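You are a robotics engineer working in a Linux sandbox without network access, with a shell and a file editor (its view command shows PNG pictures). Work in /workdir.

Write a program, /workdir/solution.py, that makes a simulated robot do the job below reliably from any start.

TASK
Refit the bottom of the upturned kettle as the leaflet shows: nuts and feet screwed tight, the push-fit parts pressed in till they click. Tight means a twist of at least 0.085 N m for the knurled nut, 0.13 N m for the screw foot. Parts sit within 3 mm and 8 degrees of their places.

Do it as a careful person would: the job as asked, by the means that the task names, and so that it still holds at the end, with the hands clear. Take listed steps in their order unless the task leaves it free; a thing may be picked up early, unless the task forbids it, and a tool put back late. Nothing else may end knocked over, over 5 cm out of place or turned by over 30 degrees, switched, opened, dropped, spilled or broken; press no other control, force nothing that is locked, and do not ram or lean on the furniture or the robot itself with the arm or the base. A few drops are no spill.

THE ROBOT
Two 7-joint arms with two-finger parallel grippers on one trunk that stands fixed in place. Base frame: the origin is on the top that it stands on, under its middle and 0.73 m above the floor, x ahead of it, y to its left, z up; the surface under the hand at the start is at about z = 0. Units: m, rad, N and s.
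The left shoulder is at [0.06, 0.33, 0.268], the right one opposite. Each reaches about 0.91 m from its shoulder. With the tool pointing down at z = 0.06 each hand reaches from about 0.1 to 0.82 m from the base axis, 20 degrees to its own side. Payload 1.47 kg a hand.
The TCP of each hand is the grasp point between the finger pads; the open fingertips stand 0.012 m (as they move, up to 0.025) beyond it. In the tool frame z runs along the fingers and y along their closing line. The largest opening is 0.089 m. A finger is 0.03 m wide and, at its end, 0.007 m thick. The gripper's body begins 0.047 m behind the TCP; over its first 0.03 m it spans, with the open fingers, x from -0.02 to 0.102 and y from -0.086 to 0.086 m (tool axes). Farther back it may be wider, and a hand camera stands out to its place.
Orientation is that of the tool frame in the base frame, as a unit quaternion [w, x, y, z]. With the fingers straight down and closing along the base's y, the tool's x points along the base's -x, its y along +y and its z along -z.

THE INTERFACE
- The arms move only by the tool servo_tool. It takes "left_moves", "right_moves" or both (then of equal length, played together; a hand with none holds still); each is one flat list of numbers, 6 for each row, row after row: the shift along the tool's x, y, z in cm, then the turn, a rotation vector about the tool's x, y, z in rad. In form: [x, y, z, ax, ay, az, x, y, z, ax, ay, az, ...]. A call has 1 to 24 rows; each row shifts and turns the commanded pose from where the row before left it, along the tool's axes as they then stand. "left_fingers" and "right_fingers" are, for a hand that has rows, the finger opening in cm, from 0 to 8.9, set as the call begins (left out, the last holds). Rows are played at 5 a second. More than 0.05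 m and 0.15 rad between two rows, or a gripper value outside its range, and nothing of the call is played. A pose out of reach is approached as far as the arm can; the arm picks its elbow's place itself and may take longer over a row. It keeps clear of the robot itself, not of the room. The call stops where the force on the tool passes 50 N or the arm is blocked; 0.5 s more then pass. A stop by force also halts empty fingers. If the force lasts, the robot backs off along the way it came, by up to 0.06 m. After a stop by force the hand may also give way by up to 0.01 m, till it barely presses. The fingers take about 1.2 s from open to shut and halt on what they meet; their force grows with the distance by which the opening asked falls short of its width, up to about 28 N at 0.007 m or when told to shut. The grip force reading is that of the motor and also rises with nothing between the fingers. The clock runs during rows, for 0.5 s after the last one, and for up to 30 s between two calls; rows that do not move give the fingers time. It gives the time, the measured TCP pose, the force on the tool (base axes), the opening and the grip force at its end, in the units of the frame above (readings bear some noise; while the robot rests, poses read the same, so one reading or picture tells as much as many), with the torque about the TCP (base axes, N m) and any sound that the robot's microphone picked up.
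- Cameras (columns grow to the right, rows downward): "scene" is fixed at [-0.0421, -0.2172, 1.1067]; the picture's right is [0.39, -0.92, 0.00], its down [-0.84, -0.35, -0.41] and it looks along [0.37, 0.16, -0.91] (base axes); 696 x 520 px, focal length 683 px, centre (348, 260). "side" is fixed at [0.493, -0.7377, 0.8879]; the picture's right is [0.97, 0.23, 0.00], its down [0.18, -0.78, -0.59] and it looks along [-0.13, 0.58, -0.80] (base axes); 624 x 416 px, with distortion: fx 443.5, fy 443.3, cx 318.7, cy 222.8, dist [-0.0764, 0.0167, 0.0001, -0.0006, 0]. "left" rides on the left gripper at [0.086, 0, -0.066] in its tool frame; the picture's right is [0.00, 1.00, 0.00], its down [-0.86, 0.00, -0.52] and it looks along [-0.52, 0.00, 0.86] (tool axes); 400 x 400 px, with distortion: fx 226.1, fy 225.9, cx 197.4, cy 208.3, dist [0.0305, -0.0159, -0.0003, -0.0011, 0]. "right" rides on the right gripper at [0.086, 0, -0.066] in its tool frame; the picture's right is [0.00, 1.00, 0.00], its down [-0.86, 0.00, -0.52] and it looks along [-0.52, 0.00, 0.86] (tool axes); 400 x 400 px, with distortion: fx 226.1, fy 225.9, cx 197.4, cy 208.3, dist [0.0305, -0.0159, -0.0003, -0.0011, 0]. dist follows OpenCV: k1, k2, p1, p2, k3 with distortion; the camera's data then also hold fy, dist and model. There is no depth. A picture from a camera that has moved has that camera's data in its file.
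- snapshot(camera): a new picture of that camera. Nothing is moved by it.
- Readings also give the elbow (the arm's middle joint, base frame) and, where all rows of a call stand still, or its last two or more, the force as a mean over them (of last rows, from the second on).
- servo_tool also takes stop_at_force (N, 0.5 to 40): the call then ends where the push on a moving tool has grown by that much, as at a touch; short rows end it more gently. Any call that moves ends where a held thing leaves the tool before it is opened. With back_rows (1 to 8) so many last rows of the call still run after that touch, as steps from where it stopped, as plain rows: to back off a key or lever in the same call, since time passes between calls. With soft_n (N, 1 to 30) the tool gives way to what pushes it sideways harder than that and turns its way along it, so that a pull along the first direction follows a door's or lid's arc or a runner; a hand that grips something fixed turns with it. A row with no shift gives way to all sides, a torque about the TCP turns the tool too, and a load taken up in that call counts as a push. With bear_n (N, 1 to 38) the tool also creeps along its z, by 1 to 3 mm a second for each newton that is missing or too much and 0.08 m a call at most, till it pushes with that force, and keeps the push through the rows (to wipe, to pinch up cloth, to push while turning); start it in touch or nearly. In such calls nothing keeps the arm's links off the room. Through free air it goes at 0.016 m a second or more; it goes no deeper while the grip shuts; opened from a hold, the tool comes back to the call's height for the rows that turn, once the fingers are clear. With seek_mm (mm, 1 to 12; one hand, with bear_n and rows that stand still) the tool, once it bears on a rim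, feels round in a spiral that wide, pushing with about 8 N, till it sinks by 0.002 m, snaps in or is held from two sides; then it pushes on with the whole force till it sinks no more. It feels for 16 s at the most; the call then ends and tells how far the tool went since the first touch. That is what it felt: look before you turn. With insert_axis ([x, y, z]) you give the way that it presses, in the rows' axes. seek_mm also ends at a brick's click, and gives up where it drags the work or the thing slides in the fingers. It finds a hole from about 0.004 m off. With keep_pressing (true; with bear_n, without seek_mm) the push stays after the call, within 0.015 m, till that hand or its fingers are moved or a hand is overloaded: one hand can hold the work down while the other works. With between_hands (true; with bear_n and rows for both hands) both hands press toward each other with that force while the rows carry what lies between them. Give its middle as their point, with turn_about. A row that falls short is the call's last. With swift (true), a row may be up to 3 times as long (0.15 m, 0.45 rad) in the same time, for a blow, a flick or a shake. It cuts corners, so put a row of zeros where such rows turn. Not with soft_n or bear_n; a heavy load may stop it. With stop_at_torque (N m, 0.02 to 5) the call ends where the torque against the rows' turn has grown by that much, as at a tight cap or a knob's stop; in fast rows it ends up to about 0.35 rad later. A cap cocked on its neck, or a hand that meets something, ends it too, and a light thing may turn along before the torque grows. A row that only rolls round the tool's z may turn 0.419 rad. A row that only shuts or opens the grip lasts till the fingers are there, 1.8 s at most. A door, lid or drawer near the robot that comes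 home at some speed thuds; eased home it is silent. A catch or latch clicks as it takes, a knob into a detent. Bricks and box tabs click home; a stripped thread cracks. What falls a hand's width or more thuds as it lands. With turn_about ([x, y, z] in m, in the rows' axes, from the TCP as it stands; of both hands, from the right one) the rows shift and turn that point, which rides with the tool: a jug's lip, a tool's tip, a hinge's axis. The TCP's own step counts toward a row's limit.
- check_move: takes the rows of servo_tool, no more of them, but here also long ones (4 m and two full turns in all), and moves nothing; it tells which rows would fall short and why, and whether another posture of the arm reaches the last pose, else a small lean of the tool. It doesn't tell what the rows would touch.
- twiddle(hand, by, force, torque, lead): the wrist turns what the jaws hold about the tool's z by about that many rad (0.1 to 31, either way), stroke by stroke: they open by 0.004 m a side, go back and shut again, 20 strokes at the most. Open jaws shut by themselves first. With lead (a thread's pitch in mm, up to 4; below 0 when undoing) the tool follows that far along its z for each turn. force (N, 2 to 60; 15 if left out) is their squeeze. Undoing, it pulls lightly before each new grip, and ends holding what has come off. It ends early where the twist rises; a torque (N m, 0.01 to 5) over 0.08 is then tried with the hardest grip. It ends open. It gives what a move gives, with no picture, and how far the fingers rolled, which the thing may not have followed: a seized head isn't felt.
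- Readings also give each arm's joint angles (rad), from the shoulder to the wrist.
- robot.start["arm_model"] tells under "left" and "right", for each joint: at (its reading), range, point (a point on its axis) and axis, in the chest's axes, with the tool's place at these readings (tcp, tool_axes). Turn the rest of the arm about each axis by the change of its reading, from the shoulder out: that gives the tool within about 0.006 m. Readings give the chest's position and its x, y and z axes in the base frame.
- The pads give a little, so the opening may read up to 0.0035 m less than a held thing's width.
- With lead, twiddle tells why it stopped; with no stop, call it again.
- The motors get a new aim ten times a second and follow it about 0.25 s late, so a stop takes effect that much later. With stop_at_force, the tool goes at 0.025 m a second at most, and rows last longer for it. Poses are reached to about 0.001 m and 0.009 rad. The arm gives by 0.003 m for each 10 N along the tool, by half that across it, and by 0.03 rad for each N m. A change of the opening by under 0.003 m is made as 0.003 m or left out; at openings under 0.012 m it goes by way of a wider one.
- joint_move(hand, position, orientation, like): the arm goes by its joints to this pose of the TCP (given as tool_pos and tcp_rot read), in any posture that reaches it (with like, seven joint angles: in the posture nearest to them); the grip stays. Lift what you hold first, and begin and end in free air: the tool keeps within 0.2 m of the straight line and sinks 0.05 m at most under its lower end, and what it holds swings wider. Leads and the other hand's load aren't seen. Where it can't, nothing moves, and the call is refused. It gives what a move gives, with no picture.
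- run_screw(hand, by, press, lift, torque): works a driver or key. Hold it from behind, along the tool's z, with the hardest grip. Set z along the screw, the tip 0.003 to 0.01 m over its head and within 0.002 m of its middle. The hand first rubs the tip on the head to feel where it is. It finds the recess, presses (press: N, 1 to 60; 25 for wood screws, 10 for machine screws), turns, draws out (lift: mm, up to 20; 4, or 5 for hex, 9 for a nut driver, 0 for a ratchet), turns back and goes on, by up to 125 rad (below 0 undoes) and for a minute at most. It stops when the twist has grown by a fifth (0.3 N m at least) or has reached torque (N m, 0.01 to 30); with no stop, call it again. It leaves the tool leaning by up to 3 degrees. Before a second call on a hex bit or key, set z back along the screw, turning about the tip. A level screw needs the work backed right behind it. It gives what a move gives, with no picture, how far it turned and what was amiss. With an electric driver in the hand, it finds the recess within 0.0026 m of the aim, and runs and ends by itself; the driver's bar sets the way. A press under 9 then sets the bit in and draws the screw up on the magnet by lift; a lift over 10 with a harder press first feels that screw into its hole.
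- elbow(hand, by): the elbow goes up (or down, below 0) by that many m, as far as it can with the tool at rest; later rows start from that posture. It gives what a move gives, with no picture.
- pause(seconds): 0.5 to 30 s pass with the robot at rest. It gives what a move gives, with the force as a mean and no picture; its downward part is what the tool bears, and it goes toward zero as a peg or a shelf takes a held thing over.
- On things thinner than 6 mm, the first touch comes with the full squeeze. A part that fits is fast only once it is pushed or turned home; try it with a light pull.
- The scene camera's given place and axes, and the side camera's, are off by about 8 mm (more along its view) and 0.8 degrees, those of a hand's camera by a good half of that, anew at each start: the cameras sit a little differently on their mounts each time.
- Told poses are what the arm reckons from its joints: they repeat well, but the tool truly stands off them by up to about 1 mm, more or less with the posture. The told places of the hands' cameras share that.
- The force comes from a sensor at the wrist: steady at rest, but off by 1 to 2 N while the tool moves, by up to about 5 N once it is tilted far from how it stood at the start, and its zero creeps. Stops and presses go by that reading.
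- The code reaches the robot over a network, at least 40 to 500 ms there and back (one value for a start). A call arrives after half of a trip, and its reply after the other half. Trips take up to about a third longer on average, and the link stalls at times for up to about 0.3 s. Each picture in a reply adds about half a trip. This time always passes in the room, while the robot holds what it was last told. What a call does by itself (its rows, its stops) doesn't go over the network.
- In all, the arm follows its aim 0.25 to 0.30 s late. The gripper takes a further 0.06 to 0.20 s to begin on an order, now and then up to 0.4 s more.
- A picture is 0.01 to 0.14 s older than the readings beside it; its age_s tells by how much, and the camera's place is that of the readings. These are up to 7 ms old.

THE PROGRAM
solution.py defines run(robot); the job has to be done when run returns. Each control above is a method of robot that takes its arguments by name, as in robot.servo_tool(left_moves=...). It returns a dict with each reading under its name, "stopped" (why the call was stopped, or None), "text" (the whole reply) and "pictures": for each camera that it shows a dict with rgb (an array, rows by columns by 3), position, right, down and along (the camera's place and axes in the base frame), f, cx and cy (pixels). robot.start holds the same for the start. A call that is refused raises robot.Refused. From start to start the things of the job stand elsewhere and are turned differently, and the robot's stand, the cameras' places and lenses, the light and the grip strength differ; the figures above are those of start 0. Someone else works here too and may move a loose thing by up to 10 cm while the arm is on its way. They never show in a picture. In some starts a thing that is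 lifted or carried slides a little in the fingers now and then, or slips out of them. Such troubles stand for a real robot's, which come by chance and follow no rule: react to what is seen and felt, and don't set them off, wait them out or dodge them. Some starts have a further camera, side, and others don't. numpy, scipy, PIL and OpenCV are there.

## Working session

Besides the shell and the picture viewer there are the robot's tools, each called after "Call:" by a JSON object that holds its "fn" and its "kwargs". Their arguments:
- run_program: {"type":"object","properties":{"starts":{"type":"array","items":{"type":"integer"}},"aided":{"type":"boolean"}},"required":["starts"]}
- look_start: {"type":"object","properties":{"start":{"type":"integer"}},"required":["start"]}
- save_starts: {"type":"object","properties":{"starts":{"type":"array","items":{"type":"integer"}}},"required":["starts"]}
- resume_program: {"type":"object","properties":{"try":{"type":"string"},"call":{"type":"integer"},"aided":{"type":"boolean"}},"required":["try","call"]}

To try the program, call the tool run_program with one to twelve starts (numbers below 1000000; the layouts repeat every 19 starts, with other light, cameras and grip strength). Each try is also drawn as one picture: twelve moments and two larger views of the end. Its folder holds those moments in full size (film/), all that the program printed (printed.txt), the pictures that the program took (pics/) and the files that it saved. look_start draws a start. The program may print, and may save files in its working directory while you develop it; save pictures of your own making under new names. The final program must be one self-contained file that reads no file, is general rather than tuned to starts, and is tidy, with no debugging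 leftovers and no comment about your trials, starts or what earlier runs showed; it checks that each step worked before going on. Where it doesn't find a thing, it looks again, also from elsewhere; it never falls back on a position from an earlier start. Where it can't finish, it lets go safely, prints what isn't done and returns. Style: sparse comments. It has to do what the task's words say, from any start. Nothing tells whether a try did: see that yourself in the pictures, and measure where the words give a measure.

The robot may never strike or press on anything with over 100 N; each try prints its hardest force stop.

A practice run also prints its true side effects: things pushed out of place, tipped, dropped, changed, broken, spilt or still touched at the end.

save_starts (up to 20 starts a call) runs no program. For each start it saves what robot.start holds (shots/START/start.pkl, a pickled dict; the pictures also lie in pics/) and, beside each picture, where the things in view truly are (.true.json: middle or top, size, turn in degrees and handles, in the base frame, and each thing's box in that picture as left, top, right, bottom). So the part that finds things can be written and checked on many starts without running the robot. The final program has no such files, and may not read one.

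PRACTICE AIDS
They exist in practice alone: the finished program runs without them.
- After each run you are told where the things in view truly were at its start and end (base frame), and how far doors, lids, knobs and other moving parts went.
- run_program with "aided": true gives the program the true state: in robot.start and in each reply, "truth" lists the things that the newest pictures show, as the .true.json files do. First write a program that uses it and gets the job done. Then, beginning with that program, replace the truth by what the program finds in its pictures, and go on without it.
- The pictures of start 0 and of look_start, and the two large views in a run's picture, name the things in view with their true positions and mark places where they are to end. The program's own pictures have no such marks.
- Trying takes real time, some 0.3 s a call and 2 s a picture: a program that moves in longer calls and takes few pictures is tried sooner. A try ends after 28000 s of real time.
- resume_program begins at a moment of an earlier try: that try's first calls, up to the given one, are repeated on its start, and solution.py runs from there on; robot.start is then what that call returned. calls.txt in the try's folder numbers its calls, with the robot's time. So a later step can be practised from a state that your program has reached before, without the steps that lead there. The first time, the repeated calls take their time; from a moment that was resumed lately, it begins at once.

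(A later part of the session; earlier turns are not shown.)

View /tmp/a.png

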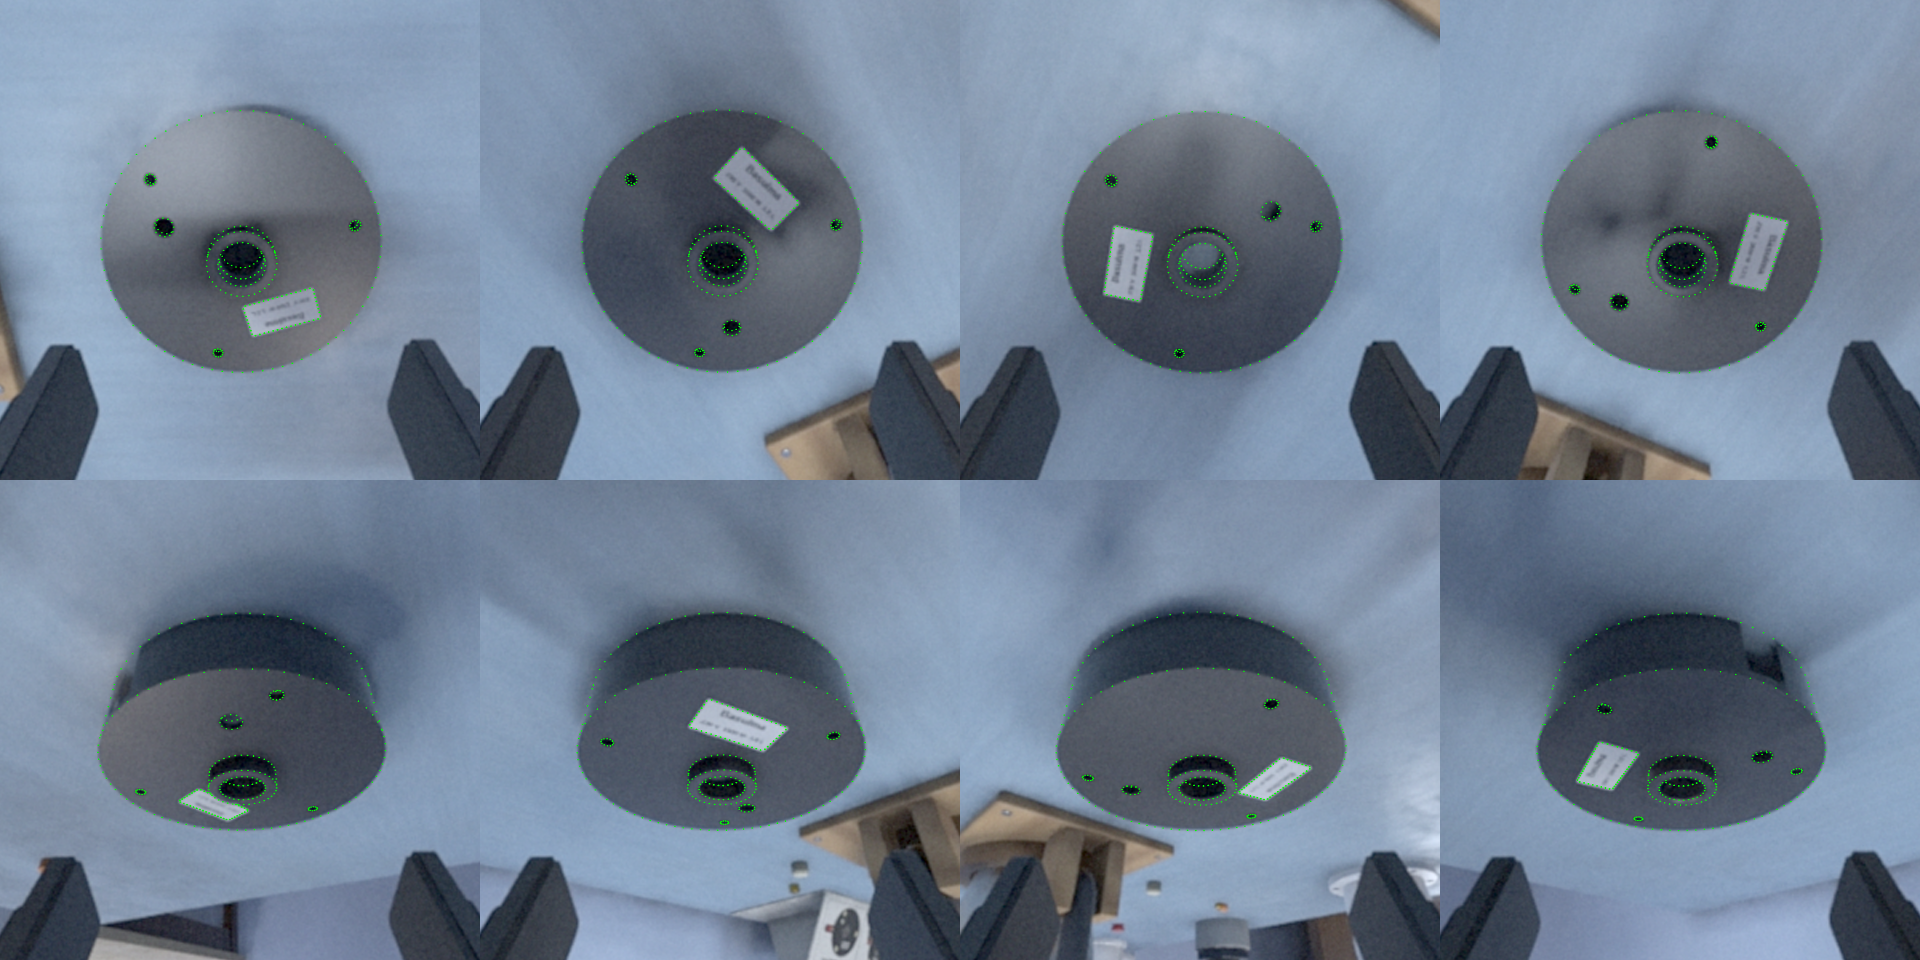

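```bash
cd /workdir; ls dev dev/src runs
```

```text
dev:
b.sh
build.sh
c0.pkl
cal0.pkl
carve.py
fake.py
fit0.py
geo.py
k0.pkl
k1.pkl
lab.py
lib0.py
mont.py
ov.py
pfit.py
pr.sh
src
t1.py
t10.py
t11.py
t2.py
t3.py
t4.py
t5.py
t6.py
t7.py
t8.py
t9.py
vis.py
x1.py
x2.py
x3.py
x4.py
x5.py
x6.py
x7.py
x8.py
x_common.py
x_phys.py

dev/src:
a_geo.py
b_arm.py
c_move.py
d_parts.py
e_see.py

runs:
002_start0
003_start0
005_start0
006_start0
007_start0
008_start0
009_start0
010_start0
011_start0
012_start0
013_start0
014_start0
015_start0
016_start0
017_start0
018_start0
019_start0
```

```bash
cd /workdir/dev/src; cat a_geo.py b_arm.py
```

```text
"""Refits the bottom of the upturned kettle in the order of the leaflet.

Poses are 4x4 matrices in metres; shapes are written in millimetres.
"""
import itertools

import cv2
import numpy as np
from scipy import ndimage
from scipy.sparse import csgraph
from scipy.spatial.transform import Rotation

MM = 0.001
DEG = np.pi / 180
UP = np.array([0.0, 0.0, 1.0])


class Trouble(Exception):
    pass


# ---------------------------------------------------------------- geometry

def frame(place=(0, 0, 0), turn=(0, 0, 0)):
    T = np.eye(4)
    T[:3, :3] = cv2.Rodrigues(np.array(turn, float))[0]
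    T[:3, 3] = place
    return T


def at(x=0.0, y=0.0, z=0.0, yaw=0.0):
    return frame((x, y, z), (0, 0, yaw))


def spin(x=0.0, y=0.0, z=0.0):
    return frame(turn=(x, y, z))


def inv(T):
    out = np.eye(4)
    out[:3, :3] = T[:3, :3].T
    out[:3, 3] = -T[:3, :3].T @ T[:3, 3]
    return out


def carry(T, points):
    return np.asarray(points) @ np.swapaxes(T[..., :3, :3], -1, -2) + (T[..., None, :3, 3] if T.ndim > 2 else T[:3, 3])


def moved(T, by):
    out = T.copy()
    out[..., :3, 3] += by
    return out


def turn_of(T):
    return Rotation.from_matrix(T[:3, :3]).as_rotvec()


def heading(T, axis=0):
    return np.arctan2(T[1, axis], T[0, axis])


def wrap(angle, period=2 * np.pi):
    return (angle + period / 2) % period - period / 2


def size(v):
    return np.linalg.norm(v, axis=-1)


def apart(A, B):
    return size(A[:3, 3] - B[:3, 3])


DOWN = spin(y=np.pi)


def disc(d, z0, z1, x=0, y=0, cut=0):
    return x, y, d / 2, d / 2, d / 2, z0, z1, cut


def slab(a, b, z0, z1, x=0, y=0, r=0.3, cut=0):
    return x, y, a / 2, b / 2, r, z0, z1, cut


def shape(*prisms):
    """A body made of upright prisms with rounded corners; a cut takes away from those before it."""
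    out = np.array(prisms, float)
    out[:, :7] *= MM
    return out


def depth(body, points):
    """Signed distance of points from a shape."""
    px, py, pz = points[..., 0], points[..., 1], points[..., 2]
    out = np.full(px.shape, 9.0)
    for x, y, hx, hy, r, z0, z1, cut in body:
        if hx == hy == r:
            side = np.hypot(px - x, py - y) - r
        else:
            a, b = np.abs(px - x) - hx + r, np.abs(py - y) - hy + r
            side = np.hypot(np.maximum(a, 0), np.maximum(b, 0)) + np.minimum(np.maximum(a, b), 0) - r
        end = np.maximum(z0 - pz, pz - z1)
        d = np.hypot(np.maximum(side, 0), np.maximum(end, 0)) + np.minimum(np.maximum(side, end), 0)
        out = np.maximum(out, -d) if cut else np.minimum(out, d)
    return out


def bounds(body):
    return (np.r_[(body[:, :2] - body[:, 2:4]).min(0), body[:, 5].min()],
            np.r_[(body[:, :2] + body[:, 2:4]).max(0), body[:, 6].max()])


def clearance(solids, centres, radii, far=0.06):
    """Least gap between balls (poses x balls x 3) and solids [(pose, shape)], for each pose."""
    out = np.full(centres.shape[:2], far)
    radii = np.broadcast_to(radii, out.shape)
    for pose, body in solids:
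        local = carry(inv(pose), centres)
        low, high = bounds(body)
        near = np.maximum(low - local, local - high).max(-1) - radii < far
        if near.any():
            out[near] = np.minimum(out[near], depth(body[body[:, 7] == 0], local[near]) - radii[near])
    return out.min(1)


# ---------------------------------------------------------------- the robot's body

CAMERA = np.array([0.086, 0.0, -0.066])
PAD = 15.5 * MM

# Balls round the links with the arm straight up: link, ahead, outward, up, radius.
LINKS = np.array([
    (0, 0, 0, 20, 64), (0, 0, 0, 95, 56), (0, 0, 0, 165, 56), (1, 0, 0, 225, 56), (1, 0, 0, 272, 58),
    (2, 0, -80, 275, 58), (2, 0, -80, 365, 58), (2, 0, -20, 385, 55), (2, 0, 0, 450, 50),
    (3, 10, -10, 505, 52), (3, 52, -30, 561, 56),
    (4, 52, 55, 561, 54), (4, 5, 55, 605, 54), (4, -30, 55, 635, 54),
    (4, -25, 0, 650, 50), (4, -25, 0, 705, 48), (4, -25, 0, 755, 48),
    (5, -25, 45, 805, 40), (5, -25, 72, 855, 40), (5, -25, 72, 905, 46),
    (6, -25, 0, 903, 50), (6, -65, 0, 903, 50), (6, -101, 0, 880, 50), (6, -101, 0, 935, 48), (6, -101, 0, 985, 44)])


def fingertip(opening):
    """How far the fingertips stand beyond the TCP."""
    swing = 0.035465 - (0.0889 - opening) / 2
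    return np.sqrt(0.055 ** 2 - swing ** 2) - 0.03004


def finger_balls(opening, fine=True):
    tip, gap = fingertip(opening) / MM, opening / 2 / MM
    if fine:
        rows = [(x, gap + y, tip - z, 1) for x in np.linspace(-14.5, 14.5, 7)
                for y, z in ((1, 1), (6, 1), (1, 6), (6, 6), (1, 12), (13, 12), (1, 19), (13, 19), (13, 27), (13, 36))]
    else:
        rows = [(x, gap + y, tip - z, r) for x in (-9, 9) for y, z, r in ((4, 6, 9), (7, 20, 11), (7, 36, 11))]
    return np.array([(x, s * y, z, r) for s in (-1, 1) for x, y, z, r in rows]) * MM


def palm_balls(opening):
    gap = opening / 2 / MM
    rows = [(0, s * y, z, r) for s in (-1, 1) for y, z, r in ((gap + 12, -28, 19), (gap * 0.7 + 33, -46, 22), (gap * 0.8 + 30, -66, 22))]
    rows += [(x, y, z, 17) for x in (-17, 17) for y in (-34, 0, 34) for z in (-63, -95, -130)]
    rows += [(93, 0, -80, 20), (70, 0, -99, 12), (48, 0, -114, 12), (0, 0, -150, 45)]
    rows += [(-46, y, z, 15) for y in (-10, 10) for z in (-93, -108)]
    return np.array(rows) * MM


class Arm:
    def __init__(self, name, start):
        model = start["arm_model"][name]
        self.name = name
        self.side = 1 if name == "left" else -1
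        chest = np.array(start["chest position"])
        self.zero = np.array(model["at"])
        self.low, self.high = np.array(model["range"]).T
        self.pivots = np.array(model["point"]) + chest
        self.axes = np.array(model["axis"]) / size(np.array(model["axis"]))[:, None]
        self.rest = at(*(np.array(model["tcp"]) + chest))
        self.rest[:3, :3] = Rotation.from_matrix(np.array(model["tool_axes"]).T).as_matrix()
        self.skews = np.array([np.cross(np.eye(3), axis) for axis in self.axes])
        self.base = self.pivots[0] * (1, 1, 0)
        upright = self.chain(np.zeros((1, 7)))[0]
        self.balls = np.array([carry(inv(upright[link]), self.base + np.array([x, self.side * y, z]) * MM)
                               for link, x, y, z, _ in LINKS])
        self.radii = LINKS[:, 4] * MM
        self.lens = np.eye(4)
        self.load = np.zeros((0, 4))
        self.q = self.pose = self.opening = self.force = self.torque = self.parking = None

    def chain(self, Q):
        angle = (Q - self.zero)[..., None, None]
        steps = np.tile(np.eye(4), (len(Q), 7, 1, 1))
        R = np.eye(3) + np.sin(angle) * self.skews + (1 - np.cos(angle)) * (self.skews @ self.skews)
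        steps[..., :3, :3] = R
        steps[..., :3, 3] = self.pivots - (R @ self.pivots[..., None])[..., 0]
        out = np.tile(np.eye(4), (len(Q), 8, 1, 1))
        for i in range(7):
            out[:, i + 1] = out[:, i] @ steps[:, i]
        return out

    def tool(self, Q):
        return self.chain(Q)[:, 7] @ self.rest

    def link_centres(self, chain):
        T = chain[:, LINKS[:, 0]]
        return (T[..., :3, :3] @ self.balls[..., None])[..., 0] + T[..., :3, 3]

    def solve(self, goals, seeds, rounds=14):
        """Joint angles for tool poses, keeping each seed's upper-arm twist; also which of them are good."""
        Q = np.array(seeds, float)
        free = [0, 1, 3, 4, 5]
        for _ in range(rounds):
            chain = self.chain(Q)
            T = chain[:, 7] @ self.rest
            z = T[:, :3, 2]
            error = np.c_[goals[:, :3, 3] - T[:, :3, 3], 0.3 * (goals[:, :3, 2] - z)]
            joints = chain[:, free]
            axes = (joints[..., :3, :3] @ self.axes[free, :, None])[..., 0]
            pivots = (joints[..., :3, :3] @ self.pivots[free, :, None])[..., 0] + joints[..., :3, 3]
            J = np.concatenate([np.cross(axes, T[:, None, :3, 3] - pivots), 0.3 * np.cross(axes, z[:, None])], -1)
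            step = np.linalg.solve(J @ J.transpose(0, 2, 1) + 2e-5 * np.eye(5), J @ error[..., None])[..., 0]
            Q[:, free] += step * np.minimum(1, 0.6 / (np.abs(step).max(1, keepdims=True) + 1e-9))
            Q[:, [0, 4]] = wrap(Q[:, [0, 4]])
            Q[:, :6] = np.clip(Q[:, :6], self.low[:6], self.high[:6])
        T = self.tool(Q)
        roll = np.arctan2((goals[:, :3, 0] * T[:, :3, 1]).sum(1), (goals[:, :3, 0] * T[:, :3, 0]).sum(1))
        Q[:, 6] = wrap(Q[:, 6] - self.side * roll)
        exact = (size(goals[:, :3, 3] - T[:, :3, 3]) < 0.5 * MM) & (size(goals[:, :3, 2] - T[:, :3, 2]) < 0.003)
        return Q, exact & (self.slack(Q) > 0.04)

    def slack(self, Q):
        return np.minimum(Q - self.low, self.high - Q).min(-1)

    def seeds(self, goal):
        reach = goal[:3, 3] - 0.2 * goal[:3, 2] - self.base
        bearing = -self.side * np.arctan2(reach[1], reach[0])
        wrists = [(0, 1.0)] if goal[2, 2] < -0.95 else [(0, 1.0), (0, -0.7), (1.3, 0.9), (-1.3, 0.9)]
        return [(bearing - twist, -0.2, twist, 2.2, roll, bend, 0)
                for twist in (0, 0.35, 0.7, 1.1, -0.4, -0.9) for roll, bend in wrists]
```

```bash
cd /workdir/dev/src; cat c_move.py d_parts.py
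```

```text
# ---------------------------------------------------------------- moving

TABLE = (at(), shape(slab(4000, 4000, -100, 0)))
CAMERA_STAND = [
    (at(), shape(disc(104, 0, 48), disc(70, 0, 80), slab(170, 60, 72, 108, x=-2))),
    (frame((-0.005, 0, 0.09), (0, -17 * DEG, 0)), shape(slab(60, 50, 0, 900)))]
TRAVEL_GAP = 14 * MM


class Body:
    """The two arms, and what they have to keep clear of."""

    def __init__(self, robot):
        self.robot = robot
        self.arms = [Arm(name, robot.start) for name in ("left", "right")]
        self.room = list(CAMERA_STAND)
        self.random = np.random.default_rng(1)
        self.read(robot.start)

    def read(self, reply):
        self.reply = reply
        for arm in self.arms:
            w, x, y, z = reply[arm.name + "_tcp_rot"]
            arm.pose = at(*reply[arm.name + "_tool_pos"])
            arm.pose[:3, :3] = Rotation.from_quat([x, y, z, w]).as_matrix()
            arm.q = np.array(reply[arm.name + "_joint angles"])
            arm.opening = float(np.clip(reply[arm.name + "_gripper_width"], 0, 0.0889))
            arm.force = np.array(reply[arm.name + "_ft_force"])
            arm.torque = np.array(reply[arm.name + "_torque"])

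    def call(self, control, **arguments):
        self.read(getattr(self.robot, control)(**arguments))
        return self.reply

    def other(self, arm):
        return self.arms[arm is self.arms[0]]

    def solids(self, without=None):
        return self.room

    def gaps(self, arm, Q, opening=None, now=False):
        """Clearance of the links and of the hand with its load; the other arm is as now, or parked."""
        opening = arm.opening if opening is None else opening
        chain = arm.chain(Q)
        links = arm.link_centres(chain)
        balls = np.vstack([finger_balls(opening, fine=False), palm_balls(opening), arm.load])
        hand = carry(chain[:, 7] @ arm.rest, balls[:, :3])
        solids = self.solids() + [TABLE]
        link_gap = clearance(solids, links[:, 5:], arm.radii[5:])
        hand_gap = clearance(solids, hand, balls[:, 3])

        other = self.other(arm)
        chain = other.chain(np.array([other.q if now or other.parking is None else other.parking]))
        theirs = np.vstack([other.link_centres(chain)[0], carry(chain[0, 7] @ other.rest, [(0, 0, -0.09), (0, 0, -0.03)])])
        their_radii = np.r_[other.radii, 0.115, 0.09]
        mine = np.concatenate([links, hand], 1)
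        radii = np.r_[arm.radii, balls[:, 3]]
        across = size(mine[:, 5:, None] - theirs) - radii[5:, None] - their_radii
        own = size(mine[:, 18:, None] - mine[:, None, :8]) - radii[18:, None] - radii[:8]
        wrist = size(hand[:, :, None] - links[:, None, 14:20]) - balls[:, 3, None] - arm.radii[14:20]
        link_gap = np.minimum(link_gap, np.minimum(across.min((1, 2)) - 0.005, own.min((1, 2)) + 0.005))
        return np.minimum(link_gap, wrist.min((1, 2)) + 0.02), hand_gap

    def postures(self, arm, goals, opening=None, follow=None):
        """For each tool pose the best posture and its cost; follow holds poses to go on to from there."""
        seeds = [arm.seeds(T) for T in goals]
        owner = np.repeat(np.arange(len(goals)), [len(s) for s in seeds])
        Q, good = arm.solve(np.array(goals)[owner], np.vstack(seeds))
        Q, owner = Q[good], owner[good]
        best, costs = np.zeros((len(goals), 7)), np.full(len(goals), np.inf)
        if not len(Q):
            return best, costs
        cost = self.strain(arm, Q, opening)
        for poses in follow or []:
            onward, good = arm.solve(np.array(poses)[owner], Q, 5)
            good &= np.abs(onward - Q).max(1) < 0.7
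            cost = np.where(good, np.maximum(cost, self.strain(arm, onward, opening)), np.inf)
        cost = cost + 0.12 * size((Q - arm.q) * (1, 1, 1, 1, 1, 1, 0.5))
        for i in np.argsort(-cost):
            best[owner[i]], costs[owner[i]] = Q[i], cost[i]
        return best, costs

    def strain(self, arm, Q, opening):
        gap = self.gaps(arm, Q, opening)[0]
        cost = (0.15 * Q[:, 2] ** 2 + 0.12 * Q[:, 4] ** 2 + 60 * np.maximum(0.05 - gap, 0)
                + 8 * np.maximum(0.35 - arm.slack(Q), 0) + 3 * np.maximum(0.8 - Q[:, 3], 0)
                + 4 * np.maximum(0.35 - np.abs(Q[:, 5]), 0))
        return np.where(gap > 0.016, cost, np.inf)

    def route(self, arm, goal):
        """Postures to pass on the way to a goal posture: the shortest way through a small road map."""
        ends = np.array([arm.q, goal])
        poses, seeds = [], []
        for q, T in zip(ends, arm.tool(ends)):
            aside = self.random.normal(0, 0.02, (4, 3))
            for step in [UP * rise for rise in (0.04, 0.1, 0.18, 0.27)] + [*(aside + UP * 0.06), -0.04 * T[:3, 2], -0.1 * T[:3, 2]]:
                poses.append(moved(T, step))
                seeds.append(q)
        for share in np.linspace(0, 1, 36):
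            q = arm.q + (goal - arm.q) * share + self.random.normal(0, 0.25, 7)
            bearing, reach = -arm.side * self.random.uniform(-0.2, 1.3), self.random.uniform(0.28, 0.5)
            place = arm.base + (reach * np.cos(bearing), reach * np.sin(bearing), self.random.uniform(0.28, 0.42))
            poses.append(at(*place) @ DOWN)
            seeds.append((-arm.side * bearing - q[2], -0.3, q[2], 2.2, 0, 1.2, 0))
        Q, good = arm.solve(np.array(poses), seeds)
        Q[-36:, 6] = np.linspace(arm.q[6], goal[6], 36)
        Q = Q[good]
        nodes = np.vstack([ends, Q[np.minimum(*self.gaps(arm, Q, now=True)) > TRAVEL_GAP]])
        length = np.abs(nodes[:, None] - nodes).max(-1) + 0.3 * size(nodes[:, None] - nodes) + 0.7
        checked = set()
        while True:
            total, before = csgraph.dijkstra(length, indices=0, return_predecessors=True)
            if not np.isfinite(total[1]):
                raise Trouble("no free way for the %s arm" % arm.name)
            way = [1]
            while way[0]:
                way.insert(0, before[way[0]])
            for leg in zip(way, way[1:]):
                if leg not in checked and not self.passable(arm, *nodes[list(leg)]):
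                    length[leg] = np.inf
                    break
                checked.add(leg)
            else:
                return nodes[way[1:]]

    def passable(self, arm, q0, q1):
        share = np.linspace(0, 1, int(np.abs((q1 - q0) * (1, 1, 1, 1, 0.6, 0.6, 0.3)).max() / 0.035) + 4)[:, None]
        Q = q0 + (q1 - q0) * share
        path = arm.tool(Q)[:, :3, 3]
        lower = min(path[[0, -1], 2])
        if size(path - path[0] - (path[-1] - path[0]) * share).max() > 0.15 or path[:, 2].min() < lower - np.clip(lower - 0.15, 0.006, 0.035):
            return False
        gap = np.minimum(*self.gaps(arm, Q, now=True))
        from_ends = np.minimum(gap[0] + 0.15 * size(path - path[0]), gap[-1] + 0.15 * size(path - path[-1]))
        return bool((gap > np.minimum(TRAVEL_GAP + 0.006, from_ends - 0.003)).all())

    def travel(self, arm, goal, posture=None):
        if posture is None:
            (posture,), (cost,) = self.postures(arm, [goal])
            if not np.isfinite(cost):
                raise Trouble("out of reach of the %s arm" % arm.name)
        for _ in range(5):
            way = self.route(arm, posture)
            for q, T in zip(way, [*arm.tool(way)[:-1], goal]):
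                if not self.swing(arm, q, T) or np.abs(arm.q - q).max() > 0.2:
                    break
            if apart(arm.pose, goal) < 0.005 and size(turn_of(inv(arm.pose) @ goal)) < 0.05:
                return
        raise Trouble("the %s arm did not get there" % arm.name)

    def swing(self, arm, q, pose, halvings=2):
        x, y, z, w = Rotation.from_matrix(pose[:3, :3]).as_quat().tolist()
        try:
            reply = self.call("joint_move", hand=arm.name, position=pose[:3, 3].tolist(), orientation=[w, x, y, z], like=q.tolist())
        except self.robot.Refused:
            middle = (arm.q + q) / 2
            return halvings and self.swing(arm, middle, arm.tool(middle[None])[0], halvings - 1) and self.swing(arm, q, pose, halvings - 1)
        if reply["stopped"]:
            raise Trouble(reply["stopped"])
        return True

    def slide(self, arm, goal, opening=None, step=0.02, turn=0.12, rest=0, **options):
        """A straight move of the tool from where it is."""
        change = inv(arm.pose) @ goal
        twist = turn_of(change)
        count = int(np.clip(np.ceil(max(size(change[:3, 3]) / step, size(twist) / turn)), 1, 24 - rest))
        rows = [np.r_[100 * change[:3, 3] / count @ spin(*twist * i / count)[:3, :3], twist / count] for i in range(count)]
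        return self.play(arm, rows + [np.zeros(6)] * rest, opening, **options)

    def play(self, arm, rows, opening=None, **options):
        options[arm.name + "_moves"] = np.ravel(rows).astype(float).tolist()
        if opening is not None:
            options[arm.name + "_fingers"] = float(np.clip(100 * opening, 0, 8.9))
        return self.call("servo_tool", **options)

    def fingers(self, arm, opening):
        return self.play(arm, np.zeros(6), opening)

    def settle(self, arm, goal):
        for _ in range(3):
            if apart(arm.pose, goal) < 0.45 * MM and size(turn_of(inv(arm.pose) @ goal)) < 0.012:
                break
            self.slide(arm, goal, rest=1)

    def plan_parking(self):
        Q = np.array([(inward, -0.45, 0, 1.35, 0, 2.2, 0) for inward in (0, 0.15, 0.3, 0.5)])
        for arm in self.arms:
            arm.parking = Q[np.argmax(np.minimum(np.minimum(*self.gaps(arm, Q)), 0.04))]

    def park(self, arm):
        if np.abs(arm.q - arm.parking)[:6].max() > 0.2:
            q = np.r_[arm.parking[:6], np.clip(arm.q[6], -1.5, 1.5)]
            self.travel(arm, arm.tool(q[None])[0], q)


# ---------------------------------------------------------------- the things of the job

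def ring_of_posts(d, z0, z1, cut=0):
    return [disc(d, z0, z1, 61 * np.cos(a), 61 * np.sin(a), cut) for a in np.radians([60, 180, 300])]


KETTLE_TOP = 0.1547

# The kettle's frame lies in the middle of its plate, x towards the handle.
KETTLE = shape(
    disc(143.5, -12, -1.7), disc(132, -1.7, 0),
    slab(15.4, 11.6, 0, 5, -30, 15, 3), slab(11, 7, 0, 5.1, -30, 15, 1, cut=1),
    slab(15.4, 11.6, 0, 5, -30, -15, 3), slab(11, 7, 0, 5.1, -30, -15, 1, cut=1),
    slab(21.2, 15.6, 0, 6, 56, 0, 3), slab(17.5, 11.2, 0, 6.1, 56, 0, 1, cut=1),
    disc(13.5, 0, 6, 31, 21), disc(9.2, 0, 6.1, 31, 21, cut=1), disc(21.8, 0, 2.8), disc(18.5, 0, 2.9, cut=1),
    disc(5.2, 0, 12.7, 31, -21), disc(4, 0, 23.5, 0, 35), disc(4, 0, 23.5, 0, -35),
    *ring_of_posts(10, 0, 31.5), *ring_of_posts(4.8, 31.5, 43.2))
HEATER = shape(*[disc(8, 0, 6.5, 48 * np.cos(a), 48 * np.sin(a)) for a in np.radians(np.arange(22, 340, 7))])
KETTLE_BULK = shape(disc(144, -155, -12), slab(48, 24, -140, 0, x=88),
                    slab(208, 172, -155, -143, x=17), slab(45, 70, -155, -75, x=95))
HOLDER = shape(slab(160, 40, 0, 9.5, r=1),
               slab(17.4, 13.4, 9.5, 16, -53, 0, 3), slab(13, 9, 9.5, 16.1, -53, 0, 1, cut=1),
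               slab(17.4, 13.4, 9.5, 16, 2, 0, 3), slab(13, 9, 9.5, 16.1, 2, 0, 1, cut=1),
               disc(15.2, 9.5, 16, 57), disc(11, 9.5, 16.1, 57, cut=1))
LINK = shape(slab(10, 6, 0, 8, r=1), slab(14, 12, 8, 23, r=1))
BODIES = {
    "ceramic spacer": shape(disc(12, 0, 14), disc(4.6, -1, 15, cut=1)),
    "thermal cut-out": shape(disc(17, 0, 3), disc(17.6, 3, 13)),
    "blue link": LINK, "red link": LINK,
    "steam pipe": shape(disc(12, 0, 26), disc(7, -1, 27, cut=1)),
    "pilot light": shape(disc(8, 0, 8), disc(12, 8, 22)),
    "kettle control": shape(slab(28, 86, 0, 3.7, r=7.3), disc(21, 3.7, 29), disc(4.6, -1, 4, 0, 35, cut=1), disc(4.6, -1, 4, 0, -35, cut=1)),
    "knurled nut": shape(disc(14, 0, 10.6), disc(4.7, -1, 12, cut=1)),
    "coupler seal": shape(disc(31, 0, 10.7), disc(22, -1, 12, cut=1)),
    "switch arm": shape(slab(51, 10, 10, 19, -10.5), slab(21, 10, 0, 19, 25.5), slab(16, 9, 0, 10, -8), slab(6, 6, 19, 25, 26)),
    "bottom cover": shape(disc(146.6, 0, 35), disc(35.6, 35, 44), disc(24, 20, 45, cut=1), disc(10, 30, 36, 33, -28, cut=1), *ring_of_posts(5.6, 30, 36, cut=1)),
    "screw foot": shape(disc(18.6, 0, 12), disc(16.8, 12, 14.6)),
    "switch paddle": shape(disc(20, 0, 8), slab(19.6, 19.6, 8, 11.7, r=1.5)),
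    "vent cap": shape(disc(9, 0, 5), disc(16, 5, 13.5)),
}
```

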